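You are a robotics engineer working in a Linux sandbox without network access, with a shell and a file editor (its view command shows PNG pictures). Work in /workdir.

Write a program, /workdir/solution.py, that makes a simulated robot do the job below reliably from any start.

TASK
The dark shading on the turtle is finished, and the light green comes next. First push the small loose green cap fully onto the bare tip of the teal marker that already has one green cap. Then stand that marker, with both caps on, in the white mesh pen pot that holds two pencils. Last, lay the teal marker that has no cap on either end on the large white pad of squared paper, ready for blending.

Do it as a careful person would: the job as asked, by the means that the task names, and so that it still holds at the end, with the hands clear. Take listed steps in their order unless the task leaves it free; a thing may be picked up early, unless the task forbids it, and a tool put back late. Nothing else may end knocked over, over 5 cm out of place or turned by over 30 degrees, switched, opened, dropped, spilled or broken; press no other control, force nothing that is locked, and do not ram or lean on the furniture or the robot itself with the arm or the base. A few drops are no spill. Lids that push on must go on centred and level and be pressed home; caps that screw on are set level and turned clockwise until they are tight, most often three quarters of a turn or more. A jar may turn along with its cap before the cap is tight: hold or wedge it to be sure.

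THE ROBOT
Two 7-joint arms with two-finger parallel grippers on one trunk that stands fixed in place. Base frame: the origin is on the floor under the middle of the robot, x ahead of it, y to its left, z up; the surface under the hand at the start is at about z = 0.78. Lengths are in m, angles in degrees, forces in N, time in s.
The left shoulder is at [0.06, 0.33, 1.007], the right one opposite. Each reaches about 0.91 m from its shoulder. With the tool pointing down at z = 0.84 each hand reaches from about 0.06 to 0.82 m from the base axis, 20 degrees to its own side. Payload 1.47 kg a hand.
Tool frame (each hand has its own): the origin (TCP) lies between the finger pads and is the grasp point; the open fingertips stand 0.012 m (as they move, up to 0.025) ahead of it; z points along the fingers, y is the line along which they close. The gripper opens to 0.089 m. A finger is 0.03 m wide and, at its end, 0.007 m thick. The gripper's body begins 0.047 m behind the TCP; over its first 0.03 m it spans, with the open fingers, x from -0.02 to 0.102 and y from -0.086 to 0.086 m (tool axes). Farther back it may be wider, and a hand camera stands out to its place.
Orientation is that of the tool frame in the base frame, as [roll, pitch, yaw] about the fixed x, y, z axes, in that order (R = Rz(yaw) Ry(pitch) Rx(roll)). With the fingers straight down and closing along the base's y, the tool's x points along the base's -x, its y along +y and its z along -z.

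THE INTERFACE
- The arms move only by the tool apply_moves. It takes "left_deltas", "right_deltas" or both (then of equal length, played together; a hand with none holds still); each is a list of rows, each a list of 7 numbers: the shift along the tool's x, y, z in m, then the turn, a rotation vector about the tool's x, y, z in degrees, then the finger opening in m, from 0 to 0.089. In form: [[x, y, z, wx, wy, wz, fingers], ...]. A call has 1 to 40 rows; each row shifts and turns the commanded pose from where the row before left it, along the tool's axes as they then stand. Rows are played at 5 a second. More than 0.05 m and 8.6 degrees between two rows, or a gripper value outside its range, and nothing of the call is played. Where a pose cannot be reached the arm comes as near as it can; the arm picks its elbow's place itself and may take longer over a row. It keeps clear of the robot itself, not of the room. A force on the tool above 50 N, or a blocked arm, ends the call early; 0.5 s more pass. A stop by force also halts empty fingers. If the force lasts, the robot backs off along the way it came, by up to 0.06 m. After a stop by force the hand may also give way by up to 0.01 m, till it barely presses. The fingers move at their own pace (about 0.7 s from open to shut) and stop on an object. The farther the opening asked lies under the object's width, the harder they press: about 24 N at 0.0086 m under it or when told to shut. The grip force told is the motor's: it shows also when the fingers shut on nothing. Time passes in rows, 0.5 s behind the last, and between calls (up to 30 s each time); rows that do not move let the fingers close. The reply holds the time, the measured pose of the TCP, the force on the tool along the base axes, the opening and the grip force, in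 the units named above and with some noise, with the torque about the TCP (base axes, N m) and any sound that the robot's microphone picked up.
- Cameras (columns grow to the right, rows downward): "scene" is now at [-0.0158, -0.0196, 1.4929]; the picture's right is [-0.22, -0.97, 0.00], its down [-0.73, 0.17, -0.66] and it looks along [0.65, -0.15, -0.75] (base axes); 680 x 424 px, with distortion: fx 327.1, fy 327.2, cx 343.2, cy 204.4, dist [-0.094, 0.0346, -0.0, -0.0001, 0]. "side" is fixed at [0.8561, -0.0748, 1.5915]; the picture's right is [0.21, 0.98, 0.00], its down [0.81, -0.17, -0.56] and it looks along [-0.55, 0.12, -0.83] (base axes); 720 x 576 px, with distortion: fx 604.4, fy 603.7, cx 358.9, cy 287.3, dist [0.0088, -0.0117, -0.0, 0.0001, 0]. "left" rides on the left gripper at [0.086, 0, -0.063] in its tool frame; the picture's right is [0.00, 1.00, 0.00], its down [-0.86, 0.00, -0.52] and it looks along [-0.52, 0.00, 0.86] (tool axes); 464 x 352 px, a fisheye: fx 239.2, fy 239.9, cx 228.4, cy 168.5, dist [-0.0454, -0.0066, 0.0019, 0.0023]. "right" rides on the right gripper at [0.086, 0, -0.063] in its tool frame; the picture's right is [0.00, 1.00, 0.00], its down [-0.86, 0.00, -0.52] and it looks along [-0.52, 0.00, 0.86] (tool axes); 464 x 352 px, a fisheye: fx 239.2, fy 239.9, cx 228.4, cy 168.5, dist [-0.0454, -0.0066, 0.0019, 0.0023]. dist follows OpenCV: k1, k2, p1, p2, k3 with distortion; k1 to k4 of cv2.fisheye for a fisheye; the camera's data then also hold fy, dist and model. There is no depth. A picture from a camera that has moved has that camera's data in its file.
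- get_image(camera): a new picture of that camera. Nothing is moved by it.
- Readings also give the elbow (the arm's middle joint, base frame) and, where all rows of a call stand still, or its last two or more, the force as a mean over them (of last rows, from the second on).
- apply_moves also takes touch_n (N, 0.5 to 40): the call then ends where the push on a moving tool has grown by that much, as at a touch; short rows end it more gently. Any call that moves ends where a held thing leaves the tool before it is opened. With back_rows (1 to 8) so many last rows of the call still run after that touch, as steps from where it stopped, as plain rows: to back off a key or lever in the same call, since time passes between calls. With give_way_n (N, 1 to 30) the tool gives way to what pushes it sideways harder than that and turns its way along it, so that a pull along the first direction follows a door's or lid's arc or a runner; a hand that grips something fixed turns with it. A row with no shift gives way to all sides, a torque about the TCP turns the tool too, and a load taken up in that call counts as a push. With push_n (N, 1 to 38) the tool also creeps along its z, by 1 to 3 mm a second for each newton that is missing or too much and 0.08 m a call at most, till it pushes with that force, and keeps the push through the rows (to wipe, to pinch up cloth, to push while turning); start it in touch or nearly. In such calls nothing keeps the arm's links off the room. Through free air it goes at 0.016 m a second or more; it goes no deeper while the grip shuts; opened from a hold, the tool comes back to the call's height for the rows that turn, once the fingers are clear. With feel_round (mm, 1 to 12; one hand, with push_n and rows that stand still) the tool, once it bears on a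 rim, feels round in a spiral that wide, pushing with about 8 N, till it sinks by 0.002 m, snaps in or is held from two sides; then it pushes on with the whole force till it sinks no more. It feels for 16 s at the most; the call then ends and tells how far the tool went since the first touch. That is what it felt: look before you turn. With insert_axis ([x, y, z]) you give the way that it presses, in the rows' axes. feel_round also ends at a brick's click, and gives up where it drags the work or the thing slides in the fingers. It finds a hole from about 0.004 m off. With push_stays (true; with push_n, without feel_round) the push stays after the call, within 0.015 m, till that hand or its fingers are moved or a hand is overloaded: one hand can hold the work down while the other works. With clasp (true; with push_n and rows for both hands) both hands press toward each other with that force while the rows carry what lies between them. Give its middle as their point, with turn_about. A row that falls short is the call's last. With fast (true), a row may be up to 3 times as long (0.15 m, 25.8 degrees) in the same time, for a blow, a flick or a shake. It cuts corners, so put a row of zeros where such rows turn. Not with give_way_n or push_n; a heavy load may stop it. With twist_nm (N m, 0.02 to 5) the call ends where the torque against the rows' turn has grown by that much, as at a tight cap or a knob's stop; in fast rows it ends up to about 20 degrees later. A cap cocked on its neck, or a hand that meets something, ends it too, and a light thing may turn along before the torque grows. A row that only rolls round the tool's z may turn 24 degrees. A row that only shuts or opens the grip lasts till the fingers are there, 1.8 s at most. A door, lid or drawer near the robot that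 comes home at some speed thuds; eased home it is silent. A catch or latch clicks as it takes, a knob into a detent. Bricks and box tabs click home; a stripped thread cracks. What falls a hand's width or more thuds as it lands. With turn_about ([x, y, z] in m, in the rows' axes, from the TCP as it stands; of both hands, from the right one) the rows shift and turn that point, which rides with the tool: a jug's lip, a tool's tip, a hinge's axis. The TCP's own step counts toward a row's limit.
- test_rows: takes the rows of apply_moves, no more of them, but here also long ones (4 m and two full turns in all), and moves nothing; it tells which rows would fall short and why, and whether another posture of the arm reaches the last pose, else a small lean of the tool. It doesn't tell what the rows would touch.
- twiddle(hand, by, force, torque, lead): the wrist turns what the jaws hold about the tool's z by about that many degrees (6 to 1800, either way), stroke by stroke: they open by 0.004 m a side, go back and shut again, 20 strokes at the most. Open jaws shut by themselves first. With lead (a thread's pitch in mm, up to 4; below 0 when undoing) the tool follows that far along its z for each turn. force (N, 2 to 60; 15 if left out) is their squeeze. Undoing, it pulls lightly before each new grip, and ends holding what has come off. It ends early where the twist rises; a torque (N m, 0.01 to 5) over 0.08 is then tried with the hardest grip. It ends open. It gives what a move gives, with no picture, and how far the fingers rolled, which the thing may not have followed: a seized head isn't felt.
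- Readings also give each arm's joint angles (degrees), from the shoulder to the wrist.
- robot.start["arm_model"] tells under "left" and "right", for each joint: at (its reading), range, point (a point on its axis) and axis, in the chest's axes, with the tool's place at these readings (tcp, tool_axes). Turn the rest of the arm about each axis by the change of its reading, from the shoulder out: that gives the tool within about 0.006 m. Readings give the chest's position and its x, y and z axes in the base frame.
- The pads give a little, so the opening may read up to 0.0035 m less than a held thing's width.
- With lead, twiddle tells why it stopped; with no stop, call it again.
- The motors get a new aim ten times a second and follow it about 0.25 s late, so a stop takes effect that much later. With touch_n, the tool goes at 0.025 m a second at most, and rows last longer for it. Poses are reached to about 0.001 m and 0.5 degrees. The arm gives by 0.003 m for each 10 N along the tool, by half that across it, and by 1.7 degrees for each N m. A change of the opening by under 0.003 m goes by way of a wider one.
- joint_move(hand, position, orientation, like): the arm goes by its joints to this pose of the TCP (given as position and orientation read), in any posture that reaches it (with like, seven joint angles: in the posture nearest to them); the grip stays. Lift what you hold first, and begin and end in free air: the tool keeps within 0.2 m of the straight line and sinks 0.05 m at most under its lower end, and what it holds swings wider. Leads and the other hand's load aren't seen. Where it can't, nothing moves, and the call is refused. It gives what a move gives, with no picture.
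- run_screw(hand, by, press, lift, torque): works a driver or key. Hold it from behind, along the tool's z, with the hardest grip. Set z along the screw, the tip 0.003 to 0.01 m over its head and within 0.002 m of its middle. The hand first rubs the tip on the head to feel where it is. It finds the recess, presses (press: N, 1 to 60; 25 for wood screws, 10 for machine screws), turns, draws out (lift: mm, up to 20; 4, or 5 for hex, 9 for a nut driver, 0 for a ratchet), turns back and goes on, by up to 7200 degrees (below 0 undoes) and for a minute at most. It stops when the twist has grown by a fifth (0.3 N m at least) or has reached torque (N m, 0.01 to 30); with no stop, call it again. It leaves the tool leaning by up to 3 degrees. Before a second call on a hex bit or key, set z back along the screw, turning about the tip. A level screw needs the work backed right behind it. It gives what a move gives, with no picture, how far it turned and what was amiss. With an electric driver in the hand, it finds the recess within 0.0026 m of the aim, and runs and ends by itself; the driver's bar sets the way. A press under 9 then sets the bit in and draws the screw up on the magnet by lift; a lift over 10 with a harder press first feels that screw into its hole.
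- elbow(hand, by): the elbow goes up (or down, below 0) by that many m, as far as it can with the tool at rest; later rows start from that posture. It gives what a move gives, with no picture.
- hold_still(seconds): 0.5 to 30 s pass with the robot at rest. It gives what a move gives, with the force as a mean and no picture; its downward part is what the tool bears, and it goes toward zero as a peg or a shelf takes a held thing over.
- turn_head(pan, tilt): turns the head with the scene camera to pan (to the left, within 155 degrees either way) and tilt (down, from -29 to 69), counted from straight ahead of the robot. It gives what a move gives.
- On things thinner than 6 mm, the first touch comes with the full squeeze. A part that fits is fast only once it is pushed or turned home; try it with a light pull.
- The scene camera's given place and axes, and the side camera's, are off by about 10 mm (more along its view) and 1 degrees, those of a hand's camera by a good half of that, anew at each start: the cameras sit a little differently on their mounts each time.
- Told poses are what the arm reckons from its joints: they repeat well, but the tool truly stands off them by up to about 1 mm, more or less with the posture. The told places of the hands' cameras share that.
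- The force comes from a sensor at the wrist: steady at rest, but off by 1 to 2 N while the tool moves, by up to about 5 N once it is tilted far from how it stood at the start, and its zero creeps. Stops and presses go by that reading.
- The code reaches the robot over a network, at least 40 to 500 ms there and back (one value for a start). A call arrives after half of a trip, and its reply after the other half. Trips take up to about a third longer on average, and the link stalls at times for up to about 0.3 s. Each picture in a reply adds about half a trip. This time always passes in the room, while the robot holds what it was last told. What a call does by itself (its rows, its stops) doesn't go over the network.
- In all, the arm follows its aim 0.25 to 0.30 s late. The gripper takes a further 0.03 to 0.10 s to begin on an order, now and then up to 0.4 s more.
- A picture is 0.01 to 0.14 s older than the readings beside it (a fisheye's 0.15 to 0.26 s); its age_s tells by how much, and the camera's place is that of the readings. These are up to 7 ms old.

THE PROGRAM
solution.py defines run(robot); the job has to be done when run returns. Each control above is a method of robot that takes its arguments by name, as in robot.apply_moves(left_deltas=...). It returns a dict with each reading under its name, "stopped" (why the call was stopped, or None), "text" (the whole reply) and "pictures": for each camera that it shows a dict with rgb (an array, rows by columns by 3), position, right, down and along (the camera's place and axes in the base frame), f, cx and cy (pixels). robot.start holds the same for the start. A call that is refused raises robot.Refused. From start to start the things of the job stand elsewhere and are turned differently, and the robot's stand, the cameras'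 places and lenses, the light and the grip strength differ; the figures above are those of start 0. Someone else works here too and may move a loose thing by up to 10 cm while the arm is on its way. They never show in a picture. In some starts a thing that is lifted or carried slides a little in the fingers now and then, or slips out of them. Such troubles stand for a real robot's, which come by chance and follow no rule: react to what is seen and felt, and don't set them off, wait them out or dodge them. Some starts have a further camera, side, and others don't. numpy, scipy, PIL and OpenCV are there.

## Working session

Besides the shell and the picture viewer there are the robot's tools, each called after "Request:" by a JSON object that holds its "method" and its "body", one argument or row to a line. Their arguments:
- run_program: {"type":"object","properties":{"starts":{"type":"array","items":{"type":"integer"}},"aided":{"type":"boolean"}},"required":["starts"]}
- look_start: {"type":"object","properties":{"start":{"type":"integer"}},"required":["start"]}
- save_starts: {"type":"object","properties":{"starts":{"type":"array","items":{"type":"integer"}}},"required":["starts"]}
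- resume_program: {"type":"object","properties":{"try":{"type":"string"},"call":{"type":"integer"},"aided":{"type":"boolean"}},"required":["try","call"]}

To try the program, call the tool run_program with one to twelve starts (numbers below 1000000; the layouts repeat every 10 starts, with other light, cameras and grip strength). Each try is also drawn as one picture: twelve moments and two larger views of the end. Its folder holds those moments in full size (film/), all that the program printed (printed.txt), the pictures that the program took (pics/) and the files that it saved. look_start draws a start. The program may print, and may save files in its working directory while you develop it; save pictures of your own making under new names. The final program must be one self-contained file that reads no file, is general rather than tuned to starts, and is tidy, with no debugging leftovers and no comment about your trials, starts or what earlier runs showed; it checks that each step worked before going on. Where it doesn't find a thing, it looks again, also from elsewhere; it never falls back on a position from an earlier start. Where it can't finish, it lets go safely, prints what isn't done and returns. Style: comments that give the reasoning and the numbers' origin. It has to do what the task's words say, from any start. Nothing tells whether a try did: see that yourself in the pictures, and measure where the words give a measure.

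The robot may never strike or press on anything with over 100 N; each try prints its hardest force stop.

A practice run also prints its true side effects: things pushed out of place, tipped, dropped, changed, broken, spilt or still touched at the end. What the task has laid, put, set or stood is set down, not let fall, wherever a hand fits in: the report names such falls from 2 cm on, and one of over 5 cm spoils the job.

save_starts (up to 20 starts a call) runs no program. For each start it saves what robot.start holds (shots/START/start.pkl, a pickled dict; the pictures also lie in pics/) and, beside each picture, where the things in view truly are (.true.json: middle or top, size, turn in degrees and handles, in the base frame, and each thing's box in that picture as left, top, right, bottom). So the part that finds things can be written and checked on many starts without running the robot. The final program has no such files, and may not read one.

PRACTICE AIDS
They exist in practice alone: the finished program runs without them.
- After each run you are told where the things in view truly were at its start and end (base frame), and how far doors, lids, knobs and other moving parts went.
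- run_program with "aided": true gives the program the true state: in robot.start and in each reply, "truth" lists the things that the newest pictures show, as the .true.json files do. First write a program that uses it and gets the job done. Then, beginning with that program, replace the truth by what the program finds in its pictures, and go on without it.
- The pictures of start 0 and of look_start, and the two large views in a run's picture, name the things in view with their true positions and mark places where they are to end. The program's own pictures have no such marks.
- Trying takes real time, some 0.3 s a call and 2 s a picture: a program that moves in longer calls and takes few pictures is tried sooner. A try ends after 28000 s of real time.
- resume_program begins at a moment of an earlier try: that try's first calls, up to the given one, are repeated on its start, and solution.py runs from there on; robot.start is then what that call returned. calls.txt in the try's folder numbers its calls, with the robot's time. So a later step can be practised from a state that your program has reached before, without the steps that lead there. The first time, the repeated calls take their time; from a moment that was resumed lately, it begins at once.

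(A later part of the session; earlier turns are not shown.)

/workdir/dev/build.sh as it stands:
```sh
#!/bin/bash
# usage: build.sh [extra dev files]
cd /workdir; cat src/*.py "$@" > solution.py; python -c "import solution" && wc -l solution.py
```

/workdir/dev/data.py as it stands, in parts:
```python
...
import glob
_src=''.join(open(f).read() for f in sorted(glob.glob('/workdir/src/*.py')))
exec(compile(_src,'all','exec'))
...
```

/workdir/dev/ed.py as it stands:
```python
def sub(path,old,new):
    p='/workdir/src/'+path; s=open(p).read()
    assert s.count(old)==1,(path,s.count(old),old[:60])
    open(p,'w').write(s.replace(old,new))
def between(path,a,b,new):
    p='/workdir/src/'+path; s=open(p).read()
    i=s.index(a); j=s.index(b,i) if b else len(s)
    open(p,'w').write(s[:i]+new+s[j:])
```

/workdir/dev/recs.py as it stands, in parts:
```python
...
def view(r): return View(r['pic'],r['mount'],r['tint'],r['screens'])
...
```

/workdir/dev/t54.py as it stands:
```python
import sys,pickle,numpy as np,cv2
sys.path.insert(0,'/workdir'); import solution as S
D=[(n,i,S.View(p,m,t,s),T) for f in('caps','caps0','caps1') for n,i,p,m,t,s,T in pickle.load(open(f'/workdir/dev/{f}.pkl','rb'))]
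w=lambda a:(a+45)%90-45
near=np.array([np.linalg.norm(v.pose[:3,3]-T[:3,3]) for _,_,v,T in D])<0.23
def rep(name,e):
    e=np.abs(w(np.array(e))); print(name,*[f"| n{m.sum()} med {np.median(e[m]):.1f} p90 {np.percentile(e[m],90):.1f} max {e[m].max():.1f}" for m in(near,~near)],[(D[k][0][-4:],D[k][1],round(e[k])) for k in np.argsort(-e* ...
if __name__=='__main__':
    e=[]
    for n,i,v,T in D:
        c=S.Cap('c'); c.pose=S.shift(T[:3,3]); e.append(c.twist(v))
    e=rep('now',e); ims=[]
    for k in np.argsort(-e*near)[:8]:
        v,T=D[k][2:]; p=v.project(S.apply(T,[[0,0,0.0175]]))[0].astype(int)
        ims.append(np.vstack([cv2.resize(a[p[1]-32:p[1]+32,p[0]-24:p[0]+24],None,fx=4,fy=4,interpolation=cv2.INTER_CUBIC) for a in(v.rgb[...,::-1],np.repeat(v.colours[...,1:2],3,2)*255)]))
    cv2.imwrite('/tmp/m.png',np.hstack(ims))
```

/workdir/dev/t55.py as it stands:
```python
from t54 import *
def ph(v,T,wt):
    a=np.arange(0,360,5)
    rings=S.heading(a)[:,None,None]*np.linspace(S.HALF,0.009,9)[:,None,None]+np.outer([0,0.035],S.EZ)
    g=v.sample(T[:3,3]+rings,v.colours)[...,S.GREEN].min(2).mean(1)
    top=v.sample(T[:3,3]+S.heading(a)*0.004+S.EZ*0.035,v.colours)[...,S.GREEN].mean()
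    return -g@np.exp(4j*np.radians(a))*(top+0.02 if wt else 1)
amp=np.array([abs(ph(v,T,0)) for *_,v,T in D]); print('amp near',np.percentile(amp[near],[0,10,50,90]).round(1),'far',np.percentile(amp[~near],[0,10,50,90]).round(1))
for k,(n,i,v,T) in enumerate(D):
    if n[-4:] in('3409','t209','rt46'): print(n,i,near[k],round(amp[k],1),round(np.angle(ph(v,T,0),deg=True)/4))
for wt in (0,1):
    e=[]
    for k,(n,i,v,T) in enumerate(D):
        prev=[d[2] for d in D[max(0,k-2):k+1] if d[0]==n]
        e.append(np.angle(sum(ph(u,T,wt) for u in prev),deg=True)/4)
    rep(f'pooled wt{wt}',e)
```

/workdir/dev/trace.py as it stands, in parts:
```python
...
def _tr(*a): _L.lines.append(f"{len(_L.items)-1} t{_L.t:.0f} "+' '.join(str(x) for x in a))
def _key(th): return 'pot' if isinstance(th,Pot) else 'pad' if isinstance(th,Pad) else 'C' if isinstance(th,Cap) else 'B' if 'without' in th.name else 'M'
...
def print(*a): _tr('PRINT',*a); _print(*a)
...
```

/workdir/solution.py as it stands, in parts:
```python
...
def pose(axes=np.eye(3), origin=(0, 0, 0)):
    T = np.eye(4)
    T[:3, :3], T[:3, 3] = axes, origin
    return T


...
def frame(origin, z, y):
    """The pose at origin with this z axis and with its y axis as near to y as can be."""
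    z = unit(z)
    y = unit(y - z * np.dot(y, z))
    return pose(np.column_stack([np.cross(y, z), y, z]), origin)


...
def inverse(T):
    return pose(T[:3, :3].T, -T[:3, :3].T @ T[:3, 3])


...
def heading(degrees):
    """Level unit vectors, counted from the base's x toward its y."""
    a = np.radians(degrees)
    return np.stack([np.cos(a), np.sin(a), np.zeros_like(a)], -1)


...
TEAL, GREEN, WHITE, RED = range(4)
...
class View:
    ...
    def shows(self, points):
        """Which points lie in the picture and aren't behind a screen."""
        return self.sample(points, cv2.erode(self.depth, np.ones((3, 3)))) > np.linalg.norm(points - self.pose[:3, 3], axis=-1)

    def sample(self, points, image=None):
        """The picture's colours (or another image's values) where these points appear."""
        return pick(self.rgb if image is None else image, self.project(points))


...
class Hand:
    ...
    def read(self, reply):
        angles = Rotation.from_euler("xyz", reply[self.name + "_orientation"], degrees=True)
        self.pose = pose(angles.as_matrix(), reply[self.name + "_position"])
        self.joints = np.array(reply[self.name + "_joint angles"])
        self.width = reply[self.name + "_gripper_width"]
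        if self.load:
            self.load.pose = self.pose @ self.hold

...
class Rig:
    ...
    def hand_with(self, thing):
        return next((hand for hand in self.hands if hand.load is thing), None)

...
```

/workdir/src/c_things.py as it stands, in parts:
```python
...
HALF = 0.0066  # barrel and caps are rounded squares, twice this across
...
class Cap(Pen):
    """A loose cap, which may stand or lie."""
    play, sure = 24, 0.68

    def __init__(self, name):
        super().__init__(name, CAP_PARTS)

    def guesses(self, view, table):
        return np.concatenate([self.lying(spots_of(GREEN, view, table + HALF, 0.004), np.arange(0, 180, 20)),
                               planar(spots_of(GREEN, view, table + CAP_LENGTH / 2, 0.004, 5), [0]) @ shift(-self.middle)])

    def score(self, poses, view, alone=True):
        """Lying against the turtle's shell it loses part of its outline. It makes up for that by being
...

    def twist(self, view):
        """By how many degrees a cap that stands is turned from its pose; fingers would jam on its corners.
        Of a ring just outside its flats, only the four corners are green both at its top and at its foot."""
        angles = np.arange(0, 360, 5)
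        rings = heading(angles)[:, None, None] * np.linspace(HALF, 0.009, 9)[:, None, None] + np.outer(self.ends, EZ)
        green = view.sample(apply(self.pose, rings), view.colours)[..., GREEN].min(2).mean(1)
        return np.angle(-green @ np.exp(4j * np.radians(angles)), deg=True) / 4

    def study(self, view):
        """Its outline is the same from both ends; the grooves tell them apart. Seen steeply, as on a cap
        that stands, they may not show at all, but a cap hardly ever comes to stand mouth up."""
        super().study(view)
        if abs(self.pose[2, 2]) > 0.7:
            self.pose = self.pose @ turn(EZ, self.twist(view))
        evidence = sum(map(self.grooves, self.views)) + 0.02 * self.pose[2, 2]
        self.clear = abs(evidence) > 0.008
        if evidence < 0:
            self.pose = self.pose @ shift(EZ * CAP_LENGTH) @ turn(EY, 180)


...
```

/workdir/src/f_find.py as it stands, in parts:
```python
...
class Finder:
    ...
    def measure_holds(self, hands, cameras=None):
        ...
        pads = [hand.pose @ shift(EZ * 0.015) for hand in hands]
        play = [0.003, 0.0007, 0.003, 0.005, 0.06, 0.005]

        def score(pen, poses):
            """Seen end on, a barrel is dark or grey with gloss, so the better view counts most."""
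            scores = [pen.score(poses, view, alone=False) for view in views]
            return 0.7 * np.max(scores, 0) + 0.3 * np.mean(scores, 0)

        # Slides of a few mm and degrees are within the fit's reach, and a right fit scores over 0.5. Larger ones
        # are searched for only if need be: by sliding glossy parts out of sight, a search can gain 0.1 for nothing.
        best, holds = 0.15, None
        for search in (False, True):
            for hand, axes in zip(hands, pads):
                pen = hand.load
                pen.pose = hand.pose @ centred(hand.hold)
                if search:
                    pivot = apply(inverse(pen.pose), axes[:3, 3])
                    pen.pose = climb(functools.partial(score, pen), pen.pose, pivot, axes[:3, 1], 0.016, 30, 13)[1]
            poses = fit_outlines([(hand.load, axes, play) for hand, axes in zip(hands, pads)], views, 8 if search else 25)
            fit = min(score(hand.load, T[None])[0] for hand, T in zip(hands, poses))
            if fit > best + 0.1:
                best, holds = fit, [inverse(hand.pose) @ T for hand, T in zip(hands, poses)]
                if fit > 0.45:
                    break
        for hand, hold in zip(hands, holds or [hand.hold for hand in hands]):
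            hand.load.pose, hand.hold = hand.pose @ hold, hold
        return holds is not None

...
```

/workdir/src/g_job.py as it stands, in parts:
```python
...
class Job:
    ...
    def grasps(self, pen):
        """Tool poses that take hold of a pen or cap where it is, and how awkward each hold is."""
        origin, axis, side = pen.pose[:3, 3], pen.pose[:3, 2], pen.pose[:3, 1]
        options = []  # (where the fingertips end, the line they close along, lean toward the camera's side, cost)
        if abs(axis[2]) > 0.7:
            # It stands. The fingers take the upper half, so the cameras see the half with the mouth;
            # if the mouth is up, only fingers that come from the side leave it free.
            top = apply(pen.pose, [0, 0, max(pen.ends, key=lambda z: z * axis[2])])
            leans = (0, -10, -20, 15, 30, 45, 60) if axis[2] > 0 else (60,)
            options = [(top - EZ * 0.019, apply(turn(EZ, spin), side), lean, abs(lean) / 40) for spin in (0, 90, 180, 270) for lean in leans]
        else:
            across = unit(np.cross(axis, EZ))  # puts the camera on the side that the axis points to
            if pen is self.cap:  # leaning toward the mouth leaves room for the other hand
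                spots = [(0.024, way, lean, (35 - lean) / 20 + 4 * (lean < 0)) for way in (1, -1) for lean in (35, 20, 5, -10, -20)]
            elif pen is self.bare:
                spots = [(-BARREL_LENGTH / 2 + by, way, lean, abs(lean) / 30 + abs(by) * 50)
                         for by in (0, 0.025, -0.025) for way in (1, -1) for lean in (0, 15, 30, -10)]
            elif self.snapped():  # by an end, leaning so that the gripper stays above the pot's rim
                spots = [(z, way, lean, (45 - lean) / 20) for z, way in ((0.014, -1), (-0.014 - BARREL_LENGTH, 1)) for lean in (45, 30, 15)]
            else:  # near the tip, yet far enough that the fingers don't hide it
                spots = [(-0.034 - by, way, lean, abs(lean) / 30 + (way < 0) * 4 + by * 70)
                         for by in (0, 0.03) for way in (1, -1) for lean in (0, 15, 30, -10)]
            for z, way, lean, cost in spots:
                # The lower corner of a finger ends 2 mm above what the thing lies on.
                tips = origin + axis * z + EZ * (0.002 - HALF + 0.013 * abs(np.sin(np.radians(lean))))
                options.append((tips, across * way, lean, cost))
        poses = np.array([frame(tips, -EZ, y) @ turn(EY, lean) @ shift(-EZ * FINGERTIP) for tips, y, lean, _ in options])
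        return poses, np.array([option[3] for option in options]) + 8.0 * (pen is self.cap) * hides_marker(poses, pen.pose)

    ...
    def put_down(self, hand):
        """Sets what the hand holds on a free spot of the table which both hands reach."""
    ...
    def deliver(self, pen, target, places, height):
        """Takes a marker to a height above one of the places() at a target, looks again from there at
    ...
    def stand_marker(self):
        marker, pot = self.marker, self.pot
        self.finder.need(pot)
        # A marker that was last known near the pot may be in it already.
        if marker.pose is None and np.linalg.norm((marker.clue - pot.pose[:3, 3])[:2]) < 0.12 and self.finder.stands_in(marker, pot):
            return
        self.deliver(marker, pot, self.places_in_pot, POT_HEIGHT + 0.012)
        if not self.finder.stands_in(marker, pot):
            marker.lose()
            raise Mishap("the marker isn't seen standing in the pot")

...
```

```bash
cd /workdir/dev && cat >> t55.py <<'E'
for decay in (0.5,1):
    e=[]; last=None
    for n,i,v,T in D:
        acc=(acc*decay if last==n and (n[-4:],i) not in(('t209','055'),('rt46',44)) else 0)+ph(v,T,0); last=n
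        e.append(np.angle(acc,deg=True)/4-(0 if (n[-4:],i) not in(('t209','055'),('rt46',44),('t209','058'),('rt46',46)) else np.angle(acc,deg=True)/4))
    rep(f'running {decay}',e)
E
python t55.py | tail -2; cat ed.py
```

```text
running 0.5 | n59 med 1.4 p90 3.4 max 9.9 | n69 med 2.2 p90 5.4 max 8.5 [('t209', '045', 10), ('rt46', 35, 5), ('t109', 33, 5), ('rt32', 41, 5), ('rt19', 34, 4)]
running 1 | n59 med 1.0 p90 3.2 max 5.7 | n69 med 2.0 p90 5.2 max 8.5 [('rt32', 41, 6), ('rt46', 35, 5), ('t109', 33, 4), ('t202', '044', 4), ('rt19', 34, 3)]
def sub(path,old,new):
    p='/workdir/src/'+path; s=open(p).read()
    assert s.count(old)==1,(path,s.count(old),old[:60])
    open(p,'w').write(s.replace(old,new))
def between(path,a,b,new):
    p='/workdir/src/'+path; s=open(p).read()
    i=s.index(a); j=s.index(b,i) if b else len(s)
    open(p,'w').write(s[:i]+new+s[j:])
```

```bash
cd /workdir/dev && cp -r ../src src_024 && python - <<'E'
from ed import *
import glob
print([f for f in glob.glob('/workdir/src/*.py') if 'def twist' in open(f).read()])
between('c_things.py','    def twist(self, view):','        evidence = sum(map(self.grooves','''    def corners(self, view):
        """How a cap that stands is turned, as a complex number: its angle is four times the heading of a flat,
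        its size how well that shows. Of a ring just outside the flats, only the four corners are green both
        at the cap's top and at its foot."""
        angles = np.arange(0, 360, 5)
        rings = heading(angles)[:, None, None] * np.linspace(HALF, 0.009, 9)[:, None, None] + np.outer(self.ends, self.pose[:3, 2])
        green = view.sample(self.pose[:3, 3] + rings, view.colours)[..., GREEN].min(2).mean(1)
        return -green @ np.exp(4j * np.radians(angles))

    def study(self, view):
        """Its outline is the same from both ends; the grooves tell them apart. Seen steeply, as on a cap
        that stands, they may not show at all, but a cap hardly ever comes to stand mouth up."""
        super().study(view)
        if abs(self.pose[2, 2]) > 0.7:
            # Fingers would jam on its corners. Gloss can hide these in one picture, so all that showed it count.
            self.flats = self.flats * (len(self.views) > 1) + self.corners(view)
            self.pose = frame(self.pose[:3, 3], self.pose[:3, 2], heading(np.angle(self.flats, deg=True) / 4))
''')
sub('c_things.py','''    play, sure = 24, 0.68
''','''    play, sure = 24, 0.68
    flats = 0  # what the pictures so far tell of how it is turned; see corners()
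''')
sub('f_find.py','''        # Slides of a few mm and degrees are within the fit's reach, and a right fit scores over 0.5. Larger ones
        # are searched for only if need be: by sliding glossy parts out of sight, a search can gain 0.1 for nothing.
        best, holds = 0.15, None
''','''        # Slides of a few mm and degrees are within the fit's reach; a right fit scores over 0.45, in glare over 0.25.
        # Larger slides are searched for only if need be, and that has to end in a clear fit: by sliding glossy
        # parts out of sight, a search can gain 0.1 or more for nothing.
        least, holds = 0.25, None
''')
sub('f_find.py','''            if fit > best + 0.1:
                best, holds = fit, [inverse(hand.pose) @ T for hand, T in zip(hands, poses)]
                if fit > 0.45:
                    break
''','''            if fit > least:
                holds = [inverse(hand.pose) @ T for hand, T in zip(hands, poses)]
            if fit > 0.45:
                break
            least = max(0.45, fit + 0.1)
''')
sub('g_job.py','''            return
        self.deliver(marker, pot,''','''            return
        # Held within 30 degrees of crosswise, it would take a level hand, whose camera sees neither its foot nor the pot.
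        hand = self.rig.hand_with(marker)
        if hand and abs(hand.hold[0, 2]) > np.cos(np.radians(30)):
            self.put_down(hand)
        self.deliver(marker, pot,''')
sub('g_job.py','''(z, way, lean, (45 - lean) / 20) for z, way in ((0.014''','''(z, way, lean, (45 - lean) / 8) for z, way in ((0.014''')
E
cd .. && dev/build.sh && grep -n "twist\b" solution.py; cat dev/f2.py; cat dev/f1.py; sed -n 1,60p dev/faults.py | cut -c1-200; cat dev/brief.sh
```

```text
['/workdir/src/c_things.py']
1728 solution.py
342:        twist = (s[2, 2] - s[2, 0] - s[0, 2] + s[0, 0]) / 4
343:        bend = np.array([[s[2, 1] - 2 * s[1, 1] + s[0, 1], twist], [twist, s[1, 2] - 2 * s[1, 1] + s[1, 0]]])
# development only: the first grasp of the cap (and the first after a drop) is one that hides the marker
_SALT=3; _DROPS=['C','none']; _SHIFTS=['none']
_POOR=[2]
_gr=Job.grasps
def _grasps(self,pen):
    poses,cost=_gr(self,pen)
    if pen is self.cap and _POOR[0]>0 and _POOR[0]==(2 if abs(pen.pose[2,2])>0.7 else _POOR[0]):
        cost=cost-11*hides_marker(poses,pen.pose)
    return poses,cost
Job.grasps=_grasps
_pu2=Job.pick_up
def _pick2(self,hand,pen,then=()):
    standing=pen is self.cap and pen.pose is not None and abs(pen.pose[2,2])>0.7
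    _pu2(self,hand,pen,then)
    if pen is self.cap:
        _tr('PRINT cap held at',round(np.degrees(np.arctan2(-hand.hold[0,2],-hand.hold[2,2]))))
        _POOR[0]=1 if standing and _POOR[0] else 0
Job.pick_up=_pick2
_SALT=0; _DROPS=['C','C','C','M','M2','B']; _SHIFTS=['C','C','M','B','pad','pot']

# development only: forced drops and shifted beliefs, chosen by the start's readings
_FAULT={}
def _plan(robot):
    seed=int(abs(sum(robot.start['left_position'])+sum(robot.start['right_position'])*7)*1e4)
    return np.random.default_rng(seed+_SALT)
_move=Rig.move
def _drop_move(self,paths,step=ROW_SHIFT):
    for hand,path in paths.items():
        if hand.load and len(path)>4:
            k=_key(hand.load)+('2' if 'snap' in self.heard and _key(hand.load)=='M' else '')
            if _FAULT.get('drop')==k:
                _FAULT['drop']=None; n=max(1,int(len(path)*_FAULT['at'])); _move(self,{hand:path[:n]},step)
                _tr('PRINT FAULT drop',k,_mm(hand.load.pose[:3,3],0))
                self.robot.apply_moves(**{hand.name+'_deltas':[[0]*6+[0.03]]*3})
                return _move(self,{hand:path[n-1:]},step)
    return _move(self,paths,step)
Rig.move=_drop_move
def _shifted(th):
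    if _FAULT.get('shift')==_key(th) and th.pose is not None:
        _FAULT['shift']=None; d=heading(_FAULT['dir'])*_FAULT['far']; th.pose=shift(d)@th.pose; th.views=[]; _tr('PRINT FAULT shift',_key(th),_mm(d,0))
_pu=Job.pick_up
def _pick(self,hand,pen,then=()): _shifted(pen); return _pu(self,hand,pen,then)
Job.pick_up=_pick
_tk=Job.take
def _take(self,pen,then):
    h=_tk(self,pen,then); _shifted(self.pot if pen is self.marker else self.pad); return h
Job.take=_take
_run2=run
def run(robot):
    g=_plan(robot); _FAULT.update(drop=g.choice(_DROPS),at=g.uniform(0.1,0.9),shift=g.choice(_SHIFTS),dir=g.uniform(0,360),far=g.uniform(0.02,0.1))
    _run2(robot)
#!/bin/bash
# usage: brief.sh RUN  -> only the notable lines of each start
cd /workdir
for d in $(ls -d runs/$1_start* | sort -V); do echo "== $d"; grep -E "PRINT|!!|^[0-9]+ t[0-9]+ x |False \[|untangle|still_there|meeting|Error|Traceback|stands_in|cpu[0-9][0-9]" $d/trace.txt | grep -v "snap stopped in row 2" | grep -v "job is done" | cut -c1-${2:-150}; done
```

```bash
cd /workdir && cat > dev/f3.py <<'E'
# development only: the cap is dropped, and then taken nearly crosswise
_SALT=5; _DROPS=['C']; _SHIFTS=['none']
_gr=Job.grasps
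def _grasps(self,pen):
    poses,cost=_gr(self,pen)
    if pen is self.cap and len(cost)==10:
        cost=cost.copy(); cost[1+int(self.rig.middle*1e4)%2]-=6
    return poses,cost
Job.grasps=_grasps
_pu2=Job.pick_up
def _pick2(self,hand,pen,then=()):
    _pu2(self,hand,pen,then)
    _tr('PRINT',hand.name,'holds',_key(pen),'at',round(np.degrees(np.arccos(abs(hand.hold[0,2])))))
Job.pick_up=_pick2
E
dev/build.sh dev/trace.py dev/faults.py dev/f3.py
```

```text
1874 solution.py
```

Request:
{"method": "run_program", "body": {
  "starts": [3398,70,72,73,74,79],
  "aided": true
}}

```text
start 3398: the program ran to its end; ended at 396 s after 166 calls; force stops 0; side effects: none; picture: runs/026_start3398/film.png
truly, at the start (base frame, m): dark green marker middle [0.722, 0.178, 0.786], turned -126.0 degrees; pen pot top [0.497, -0.145, 0.784], turned 6.0 degrees; light green marker middle [0.46, 0.115, 0.786], turned 0.0 degrees; grid paper pad middle [0.696, -0.008, 0.782], turned -92.0 degrees; pencil middle [0.514, -0.149, 0.857], turned 6.0 degrees; pencil middle [0.513, -0.138, 0.857], turned 6.0 degrees; pen pot middle [0.497, -0.145, 0.829], turned 6.0 degrees; dark green brush tip cap middle [0.52, -0.08, 0.797], turned -90.0 degrees; dark green fine tip cap middle [0.659, 0.222, 0.787], turned 54.0 degrees; white card panel middle [0.648, -0.295, 0.78], its own corners [[0.58, -0.25, 0.78], [0.583, -0.345, 0.78], [0.716, -0.34, 0.78], [0.713, -0.245, 0.78]], 100% lying open; stamp scrubber middle [0.625, 0.44, 0.786], turned -88.0 degrees; thanks stamp middle [0.745, 0.335, 0.789], turned -82.0 degrees; turtle card strip middle [0.692, 0.025, 0.784], its own corners [[0.605, 0.092, 0.784], [0.724, -0.08, 0.784], [0.779, -0.042, 0.784],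 [0.66, 0.13, 0.784]], 100% lying open; spray button middle [0.63, 0.575, 0.892], slid to -0.0 (shut 0.0, open 0.006); green card strip middle [0.64, -0.41, 0.78], its own corners [[0.588, -0.375, 0.78], [0.583, -0.435, 0.78], [0.692, -0.445, 0.78], [0.697, -0.385, 0.78]], 100% lying open; flower stamp middle [0.75, 0.425, 0.789], turned -100.0 degrees
truly, at the end (base frame, m): dark green marker middle [0.499, -0.17, 0.848], turned -174.0 degrees; pen pot top [0.497, -0.145, 0.784], turned 6.0 degrees; light green marker middle [0.657, -0.018, 0.79], turned 33.0 degrees; grid paper pad middle [0.696, -0.008, 0.782], turned -92.0 degrees; spray button middle [0.63, 0.575, 0.892], slid to -0.0 (shut 0.0, open 0.006); stamp cleaner spray middle [0.63, 0.575, 0.83], turned -90.0 degrees; dotted embossing plate middle [0.625, -0.575, 0.783], turned -88.0 degrees; gift box lid middle [0.625, 0.74, 0.816], turned -84.0 degrees; stamp scrubber middle [0.625, 0.44, 0.786], turned -88.0 degrees; gift box middle [0.625, 0.74, 0.8], turned -84.0 degrees
truly, parts that move: spray button slides from 0 (shut) to 6 (open) mm: -0 at the start, -0 to -0 on the way, -0 at the end; square punch ram slides from 0 (shut) to 8 (open) mm: -0 at the start, -0 to -0 on the way, -0 at the end; square punch lever turns from 0 (shut) to 20 (open) degrees: -0 at the start, -0 to -0 on the way, -0 at the end; turtle stamp case lid turns from 0 (shut) to 178 (open) degrees: -0 at the start, -0 to -0 on the way, -0 at the end
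While capping the marker: the loose cap slipped out of the fingers.
While capping the marker: the loose cap slipped out of the fingers.
While capping the marker: the cap had to be put down to be taken another way.
The job is done.

start 70: the program ran to its end; ended at 277 s after 110 calls; force stops 0; side effects: none; picture: runs/026_start70/film.png
truly, at the start (base frame, m): dark green marker middle [0.622, 0.178, 0.786], turned -126.0 degrees; pen pot top [0.315, -0.197, 0.784], turned -129.0 degrees; light green marker middle [0.36, 0.115, 0.786], turned 0.0 degrees; grid paper pad middle [0.543, -0.082, 0.782], turned 90.0 degrees; pencil middle [0.308, -0.213, 0.857], turned -129.0 degrees; pencil middle [0.3, -0.207, 0.857], turned -129.0 degrees; pen pot middle [0.315, -0.197, 0.829], turned -129.0 degrees; dark green brush tip cap middle [0.42, -0.08, 0.797], turned -90.0 degrees; dark green fine tip cap middle [0.559, 0.222, 0.787], turned 54.0 degrees; white card panel middle [0.548, -0.295, 0.78], its own corners [[0.48, -0.25, 0.78], [0.483, -0.345, 0.78], [0.616, -0.34, 0.78], [0.613, -0.245, 0.78]], 100% lying open; turtle card strip middle [0.549, -0.115, 0.784], its own corners [[0.638, -0.178, 0.784], [0.512, -0.012, 0.784], [0.459, -0.051, 0.784], [0.585, -0.218, 0.784]], 100% lying open; green card strip middle [0.54, -0.41, 0.78], its own corners [[0.488, -0.375, 0.78], [0.483, -0.435, 0.78], [0.592, -0.445, 0.78], [0.597, -0.385, 0.78]], 100% lying open; thanks stamp middle [0.645, 0.335, 0.789], turned -82.0 degrees; stamp scrubber middle [0.525, 0.44, 0.786], turned -88.0 degrees; square punch lever middle [0.754, -0.3, 0.833], turned to -0.0 degrees (shut 0.0, open 20.0); turtle stamp middle [0.744, 0.071, 0.789], turned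 -40.0 degrees
truly, at the end (base frame, m): dark green marker middle [0.336, -0.211, 0.878], turned -130.0 degrees; light green marker middle [0.569, -0.052, 0.79], turned 34.0 degrees; grid paper pad middle [0.543, -0.082, 0.782], turned 90.0 degrees; spray button middle [0.53, 0.575, 0.892], slid to -0.0 (shut 0.0, open 0.006); stamp cleaner spray middle [0.53, 0.575, 0.83], turned -90.0 degrees; dotted embossing plate middle [0.525, -0.575, 0.783], turned -88.0 degrees; gift box lid middle [0.525, 0.74, 0.816], turned -84.0 degrees; stamp scrubber middle [0.525, 0.44, 0.786], turned -88.0 degrees; gift box middle [0.525, 0.74, 0.8], turned -84.0 degrees; dark green brush tip cap middle [0.336, -0.211, 0.925], turned -129.0 degrees; green card strip middle [0.54, -0.41, 0.78], its own corners [[0.488, -0.375, 0.78], [0.483, -0.435, 0.78], [0.592, -0.445, 0.78], [0.597, -0.385, 0.78]], 100% lying open; pencil middle [0.308, -0.213, 0.857], turned -129.0 degrees; pencil middle [0.3, -0.207, 0.857], turned -129.0 degrees; star stamp middle [0.645, 0.505, 0.789], turned -70.0 degrees; pen pot middle [0.315, -0.197, 0.829], turned -129.0 degrees; dark green fine tip cap middle [0.336, -0.211, 0.801], turned 50.0 degrees
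truly, parts that move: square punch lever turns from 0 (shut) to 20 (open) degrees: -0 at the start, -0 to -0 on the way, -0 at the end; spray button slides from 0 (shut) to 6 (open) mm: -0 at the start, -0 to -0 on the way, -0 at the end; square punch ram slides from 0 (shut) to 8 (open) mm: -0 at the start, -0 to -0 on the way, -0 at the end; turtle stamp case lid turns from 0 (shut) to 178 (open) degrees: -0 at the start, -0 to -0 on the way, -0 at the end
While capping the marker: the loose cap slipped out of the fingers.
The job is done.

start 72: the program ran to its end; ended at 253 s after 109 calls; force stops 0; side effects: none; picture: runs/026_start72/film.png
truly, at the start (base frame, m): dark green marker middle [0.722, 0.228, 0.786], turned -126.0 degrees; pen pot top [0.379, -0.388, 0.784], turned -137.0 degrees; light green marker middle [0.46, 0.165, 0.786], turned 0.0 degrees; grid paper pad middle [0.666, -0.161, 0.782], turned 108.0 degrees; spray button middle [0.63, 0.625, 0.892], slid to -0.0 (shut 0.0, open 0.006); stamp cleaner spray middle [0.63, 0.625, 0.83], turned -90.0 degrees; gift box lid middle [0.625, 0.79, 0.816], turned -84.0 degrees; gift box middle [0.625, 0.79, 0.8], turned -84.0 degrees; pencil middle [0.363, -0.396, 0.857], turned -136.0 degrees; pencil middle [0.37, -0.403, 0.857], turned -137.0 degrees; stamp scrubber middle [0.625, 0.49, 0.786], turned -88.0 degrees; pen pot middle [0.379, -0.388, 0.829], turned -137.0 degrees; dark green brush tip cap middle [0.52, -0.03, 0.797], turned -90.0 degrees; star stamp middle [0.745, 0.555, 0.789], turned -70.0 degrees; white card panel middle [0.648, -0.245, 0.78], its own corners [[0.58, -0.2, 0.78], [0.583, -0.295, 0.78], [0.716, -0.29, 0.78], [0.713, -0.195, 0.78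]], 100% lying open; flower stamp middle [0.75, 0.475, 0.789], turned -100.0 degrees
truly, at the end (base frame, m): dark green marker middle [0.392, -0.409, 0.878], turned -138.0 degrees; pen pot top [0.379, -0.388, 0.784], turned -137.0 degrees; light green marker middle [0.7, -0.138, 0.79], turned -126.0 degrees; grid paper pad middle [0.666, -0.161, 0.782], turned 109.0 degrees; dark green brush tip cap middle [0.392, -0.409, 0.925], turned -48.0 degrees; pencil middle [0.37, -0.403, 0.857], turned -138.0 degrees; pencil middle [0.363, -0.395, 0.857], turned -137.0 degrees; pen pot middle [0.379, -0.388, 0.829], turned -137.0 degrees; dark green fine tip cap middle [0.392, -0.409, 0.801], turned 42.0 degrees; spray button middle [0.63, 0.625, 0.892], slid to -0.0 (shut 0.0, open 0.006); stamp cleaner spray middle [0.63, 0.625, 0.83], turned -90.0 degrees; dotted embossing plate middle [0.625, -0.525, 0.783], turned -88.0 degrees; stamp scrubber middle [0.625, 0.49, 0.786], turned -88.0 degrees
truly, parts that move: spray button slides from 0 (shut) to 6 (open) mm: -0 at the start, -0 to -0 on the way, -0 at the end; square punch ram slides from 0 (shut) to 8 (open) mm: -0 at the start, -0 to -0 on the way, -0 at the end; square punch lever turns from 0 (shut) to 20 (open) degrees: -0 at the start, -0 to -0 on the way, -0 at the end; turtle stamp case lid turns from 0 (shut) to 178 (open) degrees: -0 at the start, -0 to -0 on the way, -0 at the end
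While capping the marker: the loose cap slipped out of the fingers.
The job is done.

start 73: the program ran to its end; ended at 278 s after 112 calls; force stops 0; side effects: none; picture: runs/026_start73/film.png
truly, at the start (base frame, m): dark green marker middle [0.672, 0.278, 0.786], turned -126.0 degrees; pen pot top [0.467, -0.246, 0.784], turned -1.0 degrees; light green marker middle [0.41, 0.215, 0.786], turned 0.0 degrees; grid paper pad middle [0.604, 0.0, 0.782], turned -3.0 degrees; pencil middle [0.484, -0.241, 0.857], turned -2.0 degrees; pencil middle [0.483, -0.252, 0.857], turned -1.0 degrees; pen pot middle [0.467, -0.246, 0.829], turned -1.0 degrees; dark green brush tip cap middle [0.47, 0.02, 0.797], turned -90.0 degrees; white card panel middle [0.598, -0.195, 0.78], its own corners [[0.53, -0.15, 0.78], [0.533, -0.245, 0.78], [0.666, -0.24, 0.78], [0.663, -0.145, 0.78]], 100% lying open; turtle card strip middle [0.571, -0.004, 0.784], its own corners [[0.502, -0.09, 0.784], [0.676, 0.026, 0.784], [0.639, 0.082, 0.784], [0.466, -0.035, 0.784]], 100% lying open; spray button middle [0.58, 0.675, 0.892], slid to -0.0 (shut 0.0, open 0.006); green card strip middle [0.59, -0.31, 0.78], its own corners [[0.538, -0.275, 0.78], [0.533, -0.335, 0.78], [0.642, -0.345, 0.78], [0.647, -0.285, 0.78]], 100% lying open; stamp cleaner spray middle [0.58, 0.675, 0.83], turned -90.0 degrees; stamp scrubber middle [0.575, 0.54, 0.786], turned -88.0 degrees; gift box lid middle [0.575, 0.84, 0.816], turned -84.0 degrees; square punch ram middle [0.778, -0.2, 0.814], slid to -0.0 (shut 0.0, open 0.008)
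truly, at the end (base frame, m): dark green marker middle [0.467, -0.223, 0.878], turned -179.0 degrees; pen pot top [0.467, -0.246, 0.784], turned -1.0 degrees; light green marker middle [0.642, -0.023, 0.79], turned -53.0 degrees; grid paper pad middle [0.604, 0.0, 0.782], turned -3.0 degrees; spray button middle [0.58, 0.675, 0.892], slid to -0.0 (shut 0.0, open 0.006); stamp cleaner spray middle [0.58, 0.675, 0.83], turned -90.0 degrees; stamp scrubber middle [0.575, 0.54, 0.786], turned -88.0 degrees; dotted embossing plate middle [0.575, -0.475, 0.783], turned -88.0 degrees; dark green brush tip cap middle [0.467, -0.223, 0.925], turned -89.0 degrees; pencil middle [0.483, -0.252, 0.857], turned -1.0 degrees; pencil middle [0.484, -0.241, 0.857], turned -2.0 degrees; pen pot middle [0.467, -0.246, 0.829], turned -1.0 degrees; gift box lid middle [0.575, 0.84, 0.816], turned -84.0 degrees
truly, parts that move: spray button slides from 0 (shut) to 6 (open) mm: -0 at the start, -0 to -0 on the way, -0 at the end; square punch ram slides from 0 (shut) to 8 (open) mm: -0 at the start, -0 to -0 on the way, -0 at the end; square punch lever turns from 0 (shut) to 20 (open) degrees: -0 at the start, -0 to -0 on the way, -0 at the end; turtle stamp case lid turns from 0 (shut) to 178 (open) degrees: -0 at the start, -0 to -0 on the way, -0 at the end
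While capping the marker: the loose cap slipped out of the fingers.
The job is done.

start 74: the program ran to its end; ended at 341 s after 137 calls; force stops 0; side effects: none; picture: runs/026_start74/film.png
truly, at the start (base frame, m): dark green marker middle [0.722, 0.228, 0.786], turned -126.0 degrees; pen pot top [0.378, -0.079, 0.784], turned -62.0 degrees; light green marker middle [0.46, 0.165, 0.786], turned 0.0 degrees; grid paper pad middle [0.65, -0.008, 0.782], turned -92.0 degrees; pencil middle [0.391, -0.091, 0.857], turned -62.0 degrees; pencil middle [0.381, -0.096, 0.857], turned -61.0 degrees; pen pot middle [0.378, -0.079, 0.829], turned -62.0 degrees; dark green brush tip cap middle [0.52, -0.03, 0.797], turned -90.0 degrees; turtle card strip middle [0.645, 0.025, 0.784], its own corners [[0.558, 0.091, 0.784], [0.678, -0.08, 0.784], [0.732, -0.042, 0.784], [0.612, 0.129, 0.784]], 100% lying open; white card panel middle [0.648, -0.245, 0.78], its own corners [[0.58, -0.2, 0.78], [0.583, -0.295, 0.78], [0.716, -0.29, 0.78], [0.713, -0.195, 0.78]], 100% lying open; dark green fine tip cap middle [0.659, 0.272, 0.787], turned 54.0 degrees; green card strip middle [0.64, -0.36, 0.78], its own corners [[0.588, -0.325, 0.78], [0.583, -0.385, 0.78], [0.692, -0.395, 0.78], [0.697, -0.335, 0.78]], 100% lying open; stamp scrubber middle [0.625, 0.49, 0.786], turned -88.0 degrees; thanks stamp middle [0.745, 0.385, 0.789], turned -82.0 degrees
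truly, at the end (base frame, m): dark green marker middle [0.4, -0.067, 0.878], turned 165.0 degrees; pen pot top [0.378, -0.079, 0.784], turned -62.0 degrees; light green marker middle [0.603, -0.015, 0.79], turned 33.0 degrees; grid paper pad middle [0.65, -0.008, 0.782], turned -92.0 degrees; spray button middle [0.63, 0.625, 0.892], slid to -0.0 (shut 0.0, open 0.006); stamp cleaner spray middle [0.63, 0.625, 0.83], turned -90.0 degrees; dotted embossing plate middle [0.625, -0.525, 0.783], turned -88.0 degrees; stamp scrubber middle [0.625, 0.49, 0.786], turned -88.0 degrees
truly, parts that move: spray button slides from 0 (shut) to 6 (open) mm: -0 at the start, -0 to -0 on the way, -0 at the end; square punch ram slides from 0 (shut) to 8 (open) mm: -0 at the start, -0 to -0 on the way, -0 at the end; square punch lever turns from 0 (shut) to 20 (open) degrees: -0 at the start, -0 to -0 on the way, -0 at the end; turtle stamp case lid turns from 0 (shut) to 178 (open) degrees: -0 at the start, -0 to -0 on the way, -0 at the end
While capping the marker: the loose cap slipped out of the fingers.
While standing it in the pot: the right hand didn't get where it should.
The job is done.

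start 79: the program ran to its end; ended at 526 s after 201 calls; force stops 0; side effects: none; picture: runs/026_start79/film.png
truly, at the start (base frame, m): dark green marker middle [0.621, 0.178, 0.786], turned -126.0 degrees; pen pot top [0.291, -0.125, 0.784], turned -154.0 degrees; light green marker middle [0.36, 0.115, 0.786], turned 0.0 degrees; grid paper pad middle [0.546, -0.04, 0.782], turned 6.0 degrees; pencil middle [0.278, -0.137, 0.857], turned -155.0 degrees; pencil middle [0.274, -0.127, 0.857], turned -154.0 degrees; dark green fine tip cap middle [0.559, 0.222, 0.787], turned 54.0 degrees; pen pot middle [0.291, -0.125, 0.829], turned -154.0 degrees; dark green brush tip cap middle [0.42, -0.08, 0.797], turned -90.0 degrees; turtle card strip middle [0.514, -0.049, 0.784], its own corners [[0.461, -0.145, 0.784], [0.613, -0.002, 0.784], [0.568, 0.046, 0.784], [0.415, -0.097, 0.784]], 100% lying open; thanks stamp middle [0.645, 0.335, 0.789], turned -82.0 degrees; stamp scrubber middle [0.525, 0.44, 0.786], turned -88.0 degrees; white card panel middle [0.548, -0.295, 0.78], its own corners [[0.48, -0.25, 0.78], [0.483, -0.345, 0.78], [0.616, -0.34, 0.78], [0.613, -0.245, 0.78]], 100% lying open; flower stamp middle [0.65, 0.425, 0.789], turned -100.0 degrees; turtle stamp middle [0.744, 0.071, 0.789], turned -40.0 degrees; black ink pad lid middle [0.765, 0.305, 0.794], turned -86.0 degrees
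truly, at the end (base frame, m): dark green marker middle [0.283, -0.103, 0.878], turned 115.0 degrees; pen pot top [0.291, -0.125, 0.784], turned -154.0 degrees; light green marker middle [0.583, -0.062, 0.79], turned -45.0 degrees; grid paper pad middle [0.546, -0.04, 0.782], turned 6.0 degrees; spray button middle [0.53, 0.575, 0.892], slid to -0.0 (shut 0.0, open 0.006); stamp cleaner spray middle [0.53, 0.575, 0.83], turned -90.0 degrees; dotted embossing plate middle [0.525, -0.575, 0.783], turned -88.0 degrees; gift box lid middle [0.525, 0.74, 0.816], turned -84.0 degrees; stamp scrubber middle [0.525, 0.44, 0.786], turned -88.0 degrees; gift box middle [0.525, 0.74, 0.8], turned -84.0 degrees; green card strip middle [0.54, -0.41, 0.78], its own corners [[0.488, -0.375, 0.78], [0.483, -0.435, 0.78], [0.592, -0.445, 0.78], [0.597, -0.385, 0.78]], 100% lying open; star stamp middle [0.645, 0.505, 0.789], turned -70.0 degrees; small white card middle [0.66, -0.565, 0.78], its own corners [[0.625, -0.503, 0.78], [0.619, -0.623, 0.78], [0.695, -0.627, 0.78], [0.701, -0.507, 0.78]], 100% lying open
truly, parts that move: spray button slides from 0 (shut) to 6 (open) mm: -0 at the start, -0 to -0 on the way, -0 at the end; square punch lever turns from 0 (shut) to 20 (open) degrees: -0 at the start, -0 to -0 on the way, -0 at the end; embossing machine crank turns from 0 (shut) to 360 (open) degrees: -0 at the start, -0 to -0 on the way, -0 at the end; square punch ram slides from 0 (shut) to 8 (open) mm: -0 at the start, -0 to -0 on the way, -0 at the end; turtle stamp case lid turns from 0 (shut) to 178 (open) degrees: -0 at the start, -0 to -0 on the way, -0 at the end
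While capping the marker: the loose cap slipped out of the fingers.
While capping the marker: the cap had to be put down to be taken another way.
While capping the marker: the loose cap slipped out of the fingers.
While capping the marker: the right hand can't take the loose cap where it is.
The job is done.
```

```bash
cd /workdir && dev/brief.sh 026 140; for r in runs/026_*; do echo "== $r"; grep -E "hold  M [^|]*$" $r/trace.txt | cut -c1-100; done
```

```text
== runs/026_start70
16 t30 ready 0.7801 cpu10.0
33 t80 PRINT left holds M at 0
35 t82 sight pot False [(0.22,0.31)] TRUE [315.0,-197.0,780.0]   
40 t94 PRINT right holds C at 90
40 t94 meeting left ('[477.0,-80.0,890.0]', [0.48, -0.84, 0.26]) cpu0.7
41 t98 PRINT FAULT drop C [439.0,-98.0,841.0]
43 t105 PRINT While capping the marker: the loose cap slipped out of the fingers.
55 t132 PRINT right holds C at 35
55 t132 meeting left ('[417.0,20.0,890.0]', [0.0, -1.0, 0.0]) cpu0.8
76 t176 sight pot False [] TRUE [315.0,-197.0,780.0]  unclear 
89 t219 stands_in True err[-0.2,2.6,1.1] 2deg
93 t233 sight pot False [] TRUE [315.0,-197.0,780.0]   
98 t245 PRINT right holds B at 0
== runs/026_start72
17 t34 ready 0.7799 cpu10.0
33 t70 PRINT left holds M at 0
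40 t85 PRINT right holds C at 90
40 t85 meeting left ('[567.0,-80.0,890.0]', [0.0, -0.97, 0.26]) cpu0.7
41 t88 !!  stopped in row 9 (right hand): the held thing left the tool; the commanded pose is now the 
41 t88 PRINT While capping the marker: the loose cap slipped out of the fingers.
54 t116 PRINT right holds C at 35
54 t116 meeting left ('[567.0,-80.0,930.0]', [-0.35, -0.61, 0.71]) cpu0.7
76 t162 sight pot False [] TRUE [379.0,-388.0,780.0]   
89 t198 stands_in True err[-4.3,4.8,-8.4] 18deg
98 t222 PRINT right holds B at 0
== runs/026_start73
17 t41 ready 0.7802 cpu10.0
36 t92 PRINT left holds M at 0
43 t106 PRINT right holds C at 90
43 t106 meeting left ('[491.0,180.0,930.0]', [0.35, -0.61, 0.71]) cpu0.7
44 t108 PRINT FAULT drop C [471.0,20.0,824.0]
46 t113 PRINT While capping the marker: the loose cap slipped out of the fingers.
58 t141 PRINT right holds C at 90
58 t141 meeting left ('[491.0,100.0,930.0]', [0.0, -0.71, 0.71]) cpu0.8
90 t212 stands_in True err[-2.5,0.2,0.9] 2deg
101 t246 PRINT right holds B at 0
== runs/026_start74
22 t44 sight C False [(0.71,0.0),(0.71,0.0)] TRUE [520.0,-30.0,780.0]   
30 t63 sight C False [(0.68,0.0),(0.65,0.0)]    
32 t71 sight C False [(0.74,0.0),(0.73,0.0)]    
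46 t97 PRINT left holds M at 30
53 t111 PRINT right holds C at 90
53 t111 meeting left ('[567.0,20.0,930.0]', [0.0, -0.87, 0.5]) cpu0.7
54 t113 PRINT FAULT drop C [526.0,-31.0,847.0]
56 t119 PRINT While capping the marker: the loose cap slipped out of the fingers.
58 t124 sight C False [(0.62,0.0),(0.58,0.0)] TRUE [529.0,105.0,787.0]   
72 t163 PRINT right holds C at 35
72 t163 meeting left ('[567.0,180.0,890.0]', [-0.5, -0.87, 0.0]) cpu0.7
94 t226 !!   out of reach, approached as far as the arm can: row 9 (row 9: the arm is stretched; short by 0.005 m and 2.0 degrees)
94 t226 PRINT While standing it in the pot: the right hand didn't get where it should.
96 t229 untangle left
97 t231 untangle right
100 t235 sight pot False [] TRUE [378.0,-79.0,780.0]  unclear 
117 t291 stands_in True err[-5.7,-1.9,-4.5] 12deg
126 t312 PRINT left holds B at 0
== runs/026_start79
26 t59 sight C False [(0.73,0.0),(0.73,0.0)] TRUE [420.0,-80.0,780.0]   
31 t73 sight C False [(0.62,0.0),(0.61,0.0)]    
42 t96 PRINT left holds M at 0
49 t112 PRINT right holds C at 90
49 t112 meeting left ('[471.0,-80.0,890.0]', [0.48, -0.84, 0.26]) cpu0.7
50 t114 PRINT FAULT drop C [426.0,-89.0,831.0]
52 t120 PRINT While capping the marker: the loose cap slipped out of the fingers.
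63 t144 PRINT right holds C at 20
68 t154 PRINT While capping the marker: the cap had to be put down to be taken another way.
78 t177 PRINT right holds C at 35
78 t177 meeting left ('[411.0,180.0,890.0]', [-0.48, -0.84, 0.26]) cpu0.6
79 t185 !! thud stopped in row 30 (right hand): the held thing left the tool; the commanded pose is now th 
79 t185 PRINT While capping the marker: the loose cap slipped out of the fingers.
85 t201 PRINT While capping the marker: the right hand can't take the loose cap where it is.
97 t239 sight C False [(0.57,0.0),(0.57,0.0)] TRUE [381.0,165.0,786.0]   
101 t250 sight C False [(0.72,0.0),(0.5,0.0)]    
118 t299 PRINT left holds M at 0
127 t325 PRINT right holds B at 15
139 t356 PRINT right holds C at 35
139 t356 meeting left ('[411.0,180.0,930.0]', [-0.43, -0.75, 0.5]) cpu0.7
155 t400 !! snap  
163 t413 sight pot False [] TRUE [291.0,-125.0,780.0]  unclear 
179 t467 stands_in True err[-1.0,1.1,1.3] 2deg
185 t482 sight pot False [(0.29,0.28)] TRUE [291.0,-125.0,780.0]   
190 t494 PRINT right holds B at 0
== runs/026_start3398
33 t68 PRINT left holds M at 15
35 t72 sight pot False [(0.18,0.02)] TRUE [497.0,-145.0,780.0]   
40 t82 PRINT right holds C at 70
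40 t82 meeting left ('[537.0,180.0,889.0]', [0.48, -0.84, 0.26]) cpu0.7
41 t88 PRINT FAULT drop C [559.0,114.0,896.0]
42 t90 !! thud  
43 t91 PRINT While capping the marker: the loose cap slipped out of the fingers.
57 t121 PRINT right holds C at 20
57 t121 meeting left ('[537.0,100.0,929.0]', [0.0, -0.87, 0.5]) cpu0.7
58 t126 !! thud stopped in row 21 (right hand): the held thing left the tool; the commanded pose is now th 
58 t126 PRINT While capping the marker: the loose cap slipped out of the fingers.
71 t158 PRINT right holds C at 20
76 t169 PRINT While capping the marker: the cap had to be put down to be taken another way.
89 t206 PRINT right holds C at 5
89 t206 meeting left ('[597.0,180.0,929.0]', [0.43, -0.75, 0.5]) cpu0.8
121 t270 PRINT left holds M at 45
124 t276 sight pot False [] TRUE [497.0,-145.0,780.0]  unclear 
131 t295 sight pot False [] TRUE [497.0,-145.0,780.0]   
146 t346 stands_in True err[0.6,-3.2,1.8] 176deg
150 t356 sight pot False [] TRUE [497.0,-145.0,780.0]   
155 t368 PRINT right holds B at 0
158 t371 sight pot False [(0.28,0.3)] TRUE [497.0,-145.0,780.0]   
== runs/026_start3398
105 t232 hold  M slid[0.9,0.1,-0.5] 0.3d err[-0.7,-1.1,-0.5] 0deg
106 t232 hold  M slid[0.8,0.3,-0.7] -0.0d err[-1.5,0.5,-0.3] 0deg
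123 t276 hold  M slid[-1.5,-0.5,-0.1] -0.2d err[1.9,-0.5,-1.3] 1deg
130 t295 hold  M slid[0.4,0.2,-0.1] -0.0d err[1.8,-0.9,-1.2] 1deg
137 t316 hold  M slid[0.4,-0.3,-1.0] -0.3d err[1.4,-0.3,-1.2] 1deg
== runs/026_start70
71 t162 hold  M slid[-0.2,0.3,-1.5] 0.3d err[1.2,0.1,0.6] 0deg
75 t176 hold  M slid[0.7,0.2,-0.6] -0.1d err[1.2,0.7,0.2] 1deg
82 t197 hold  M slid[0.5,0.0,-0.2] -0.5d err[1.3,1.2,0.4] 0deg
== runs/026_start72
71 t149 hold  M slid[0.1,0.6,-0.5] 1.9d err[0.9,-1.5,-0.4] 1deg
75 t162 hold  M slid[0.8,-0.2,-0.5] -0.1d err[1.1,-2.3,0.1] 0deg
80 t172 hold  M slid[-1.1,-0.0,0.2] -0.2d err[1.0,0.2,1.2] 0deg
== runs/026_start73
78 t180 hold  M slid[-1.1,0.2,0.6] 2.4d err[-0.3,0.9,-1.4] 0deg
80 t185 hold  M slid[-1.4,-0.4,0.3] 0.3d err[-1.3,0.1,-1.0] 1deg
== runs/026_start74
90 t200 hold  M slid[0.2,0.3,0.6] -0.7d err[0.2,2.1,0.0] 0deg
99 t235 hold  M slid[0.2,-0.2,-0.3] -0.4d err[-1.1,0.4,-0.6] 0deg
106 t255 hold  M slid[-0.2,-0.2,-0.3] 0.1d err[-0.3,0.6,-0.2] 0deg
== runs/026_start79
86 t201 hold  M slid[0.8,0.0,-2.8] 4.2d err[1.3,1.9,3.8] 2deg
159 t403 hold  M slid[0.8,0.2,-1.2] 0.1d err[0.1,-0.1,0.7] 0deg
162 t413 hold  M slid[-0.3,-0.1,0.1] 0.4d err[0.4,-0.3,0.3] 1deg
172 t444 hold  M slid[-0.0,-0.0,-0.1] -0.1d err[0.2,-0.4,-0.4] 1deg
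```

```bash
cd /workdir && sed -i 's/cost\[1+int/cost[6+int/' dev/f3.py && dev/build.sh dev/trace.py dev/faults.py dev/f3.py
```

```text
1874 solution.py
```

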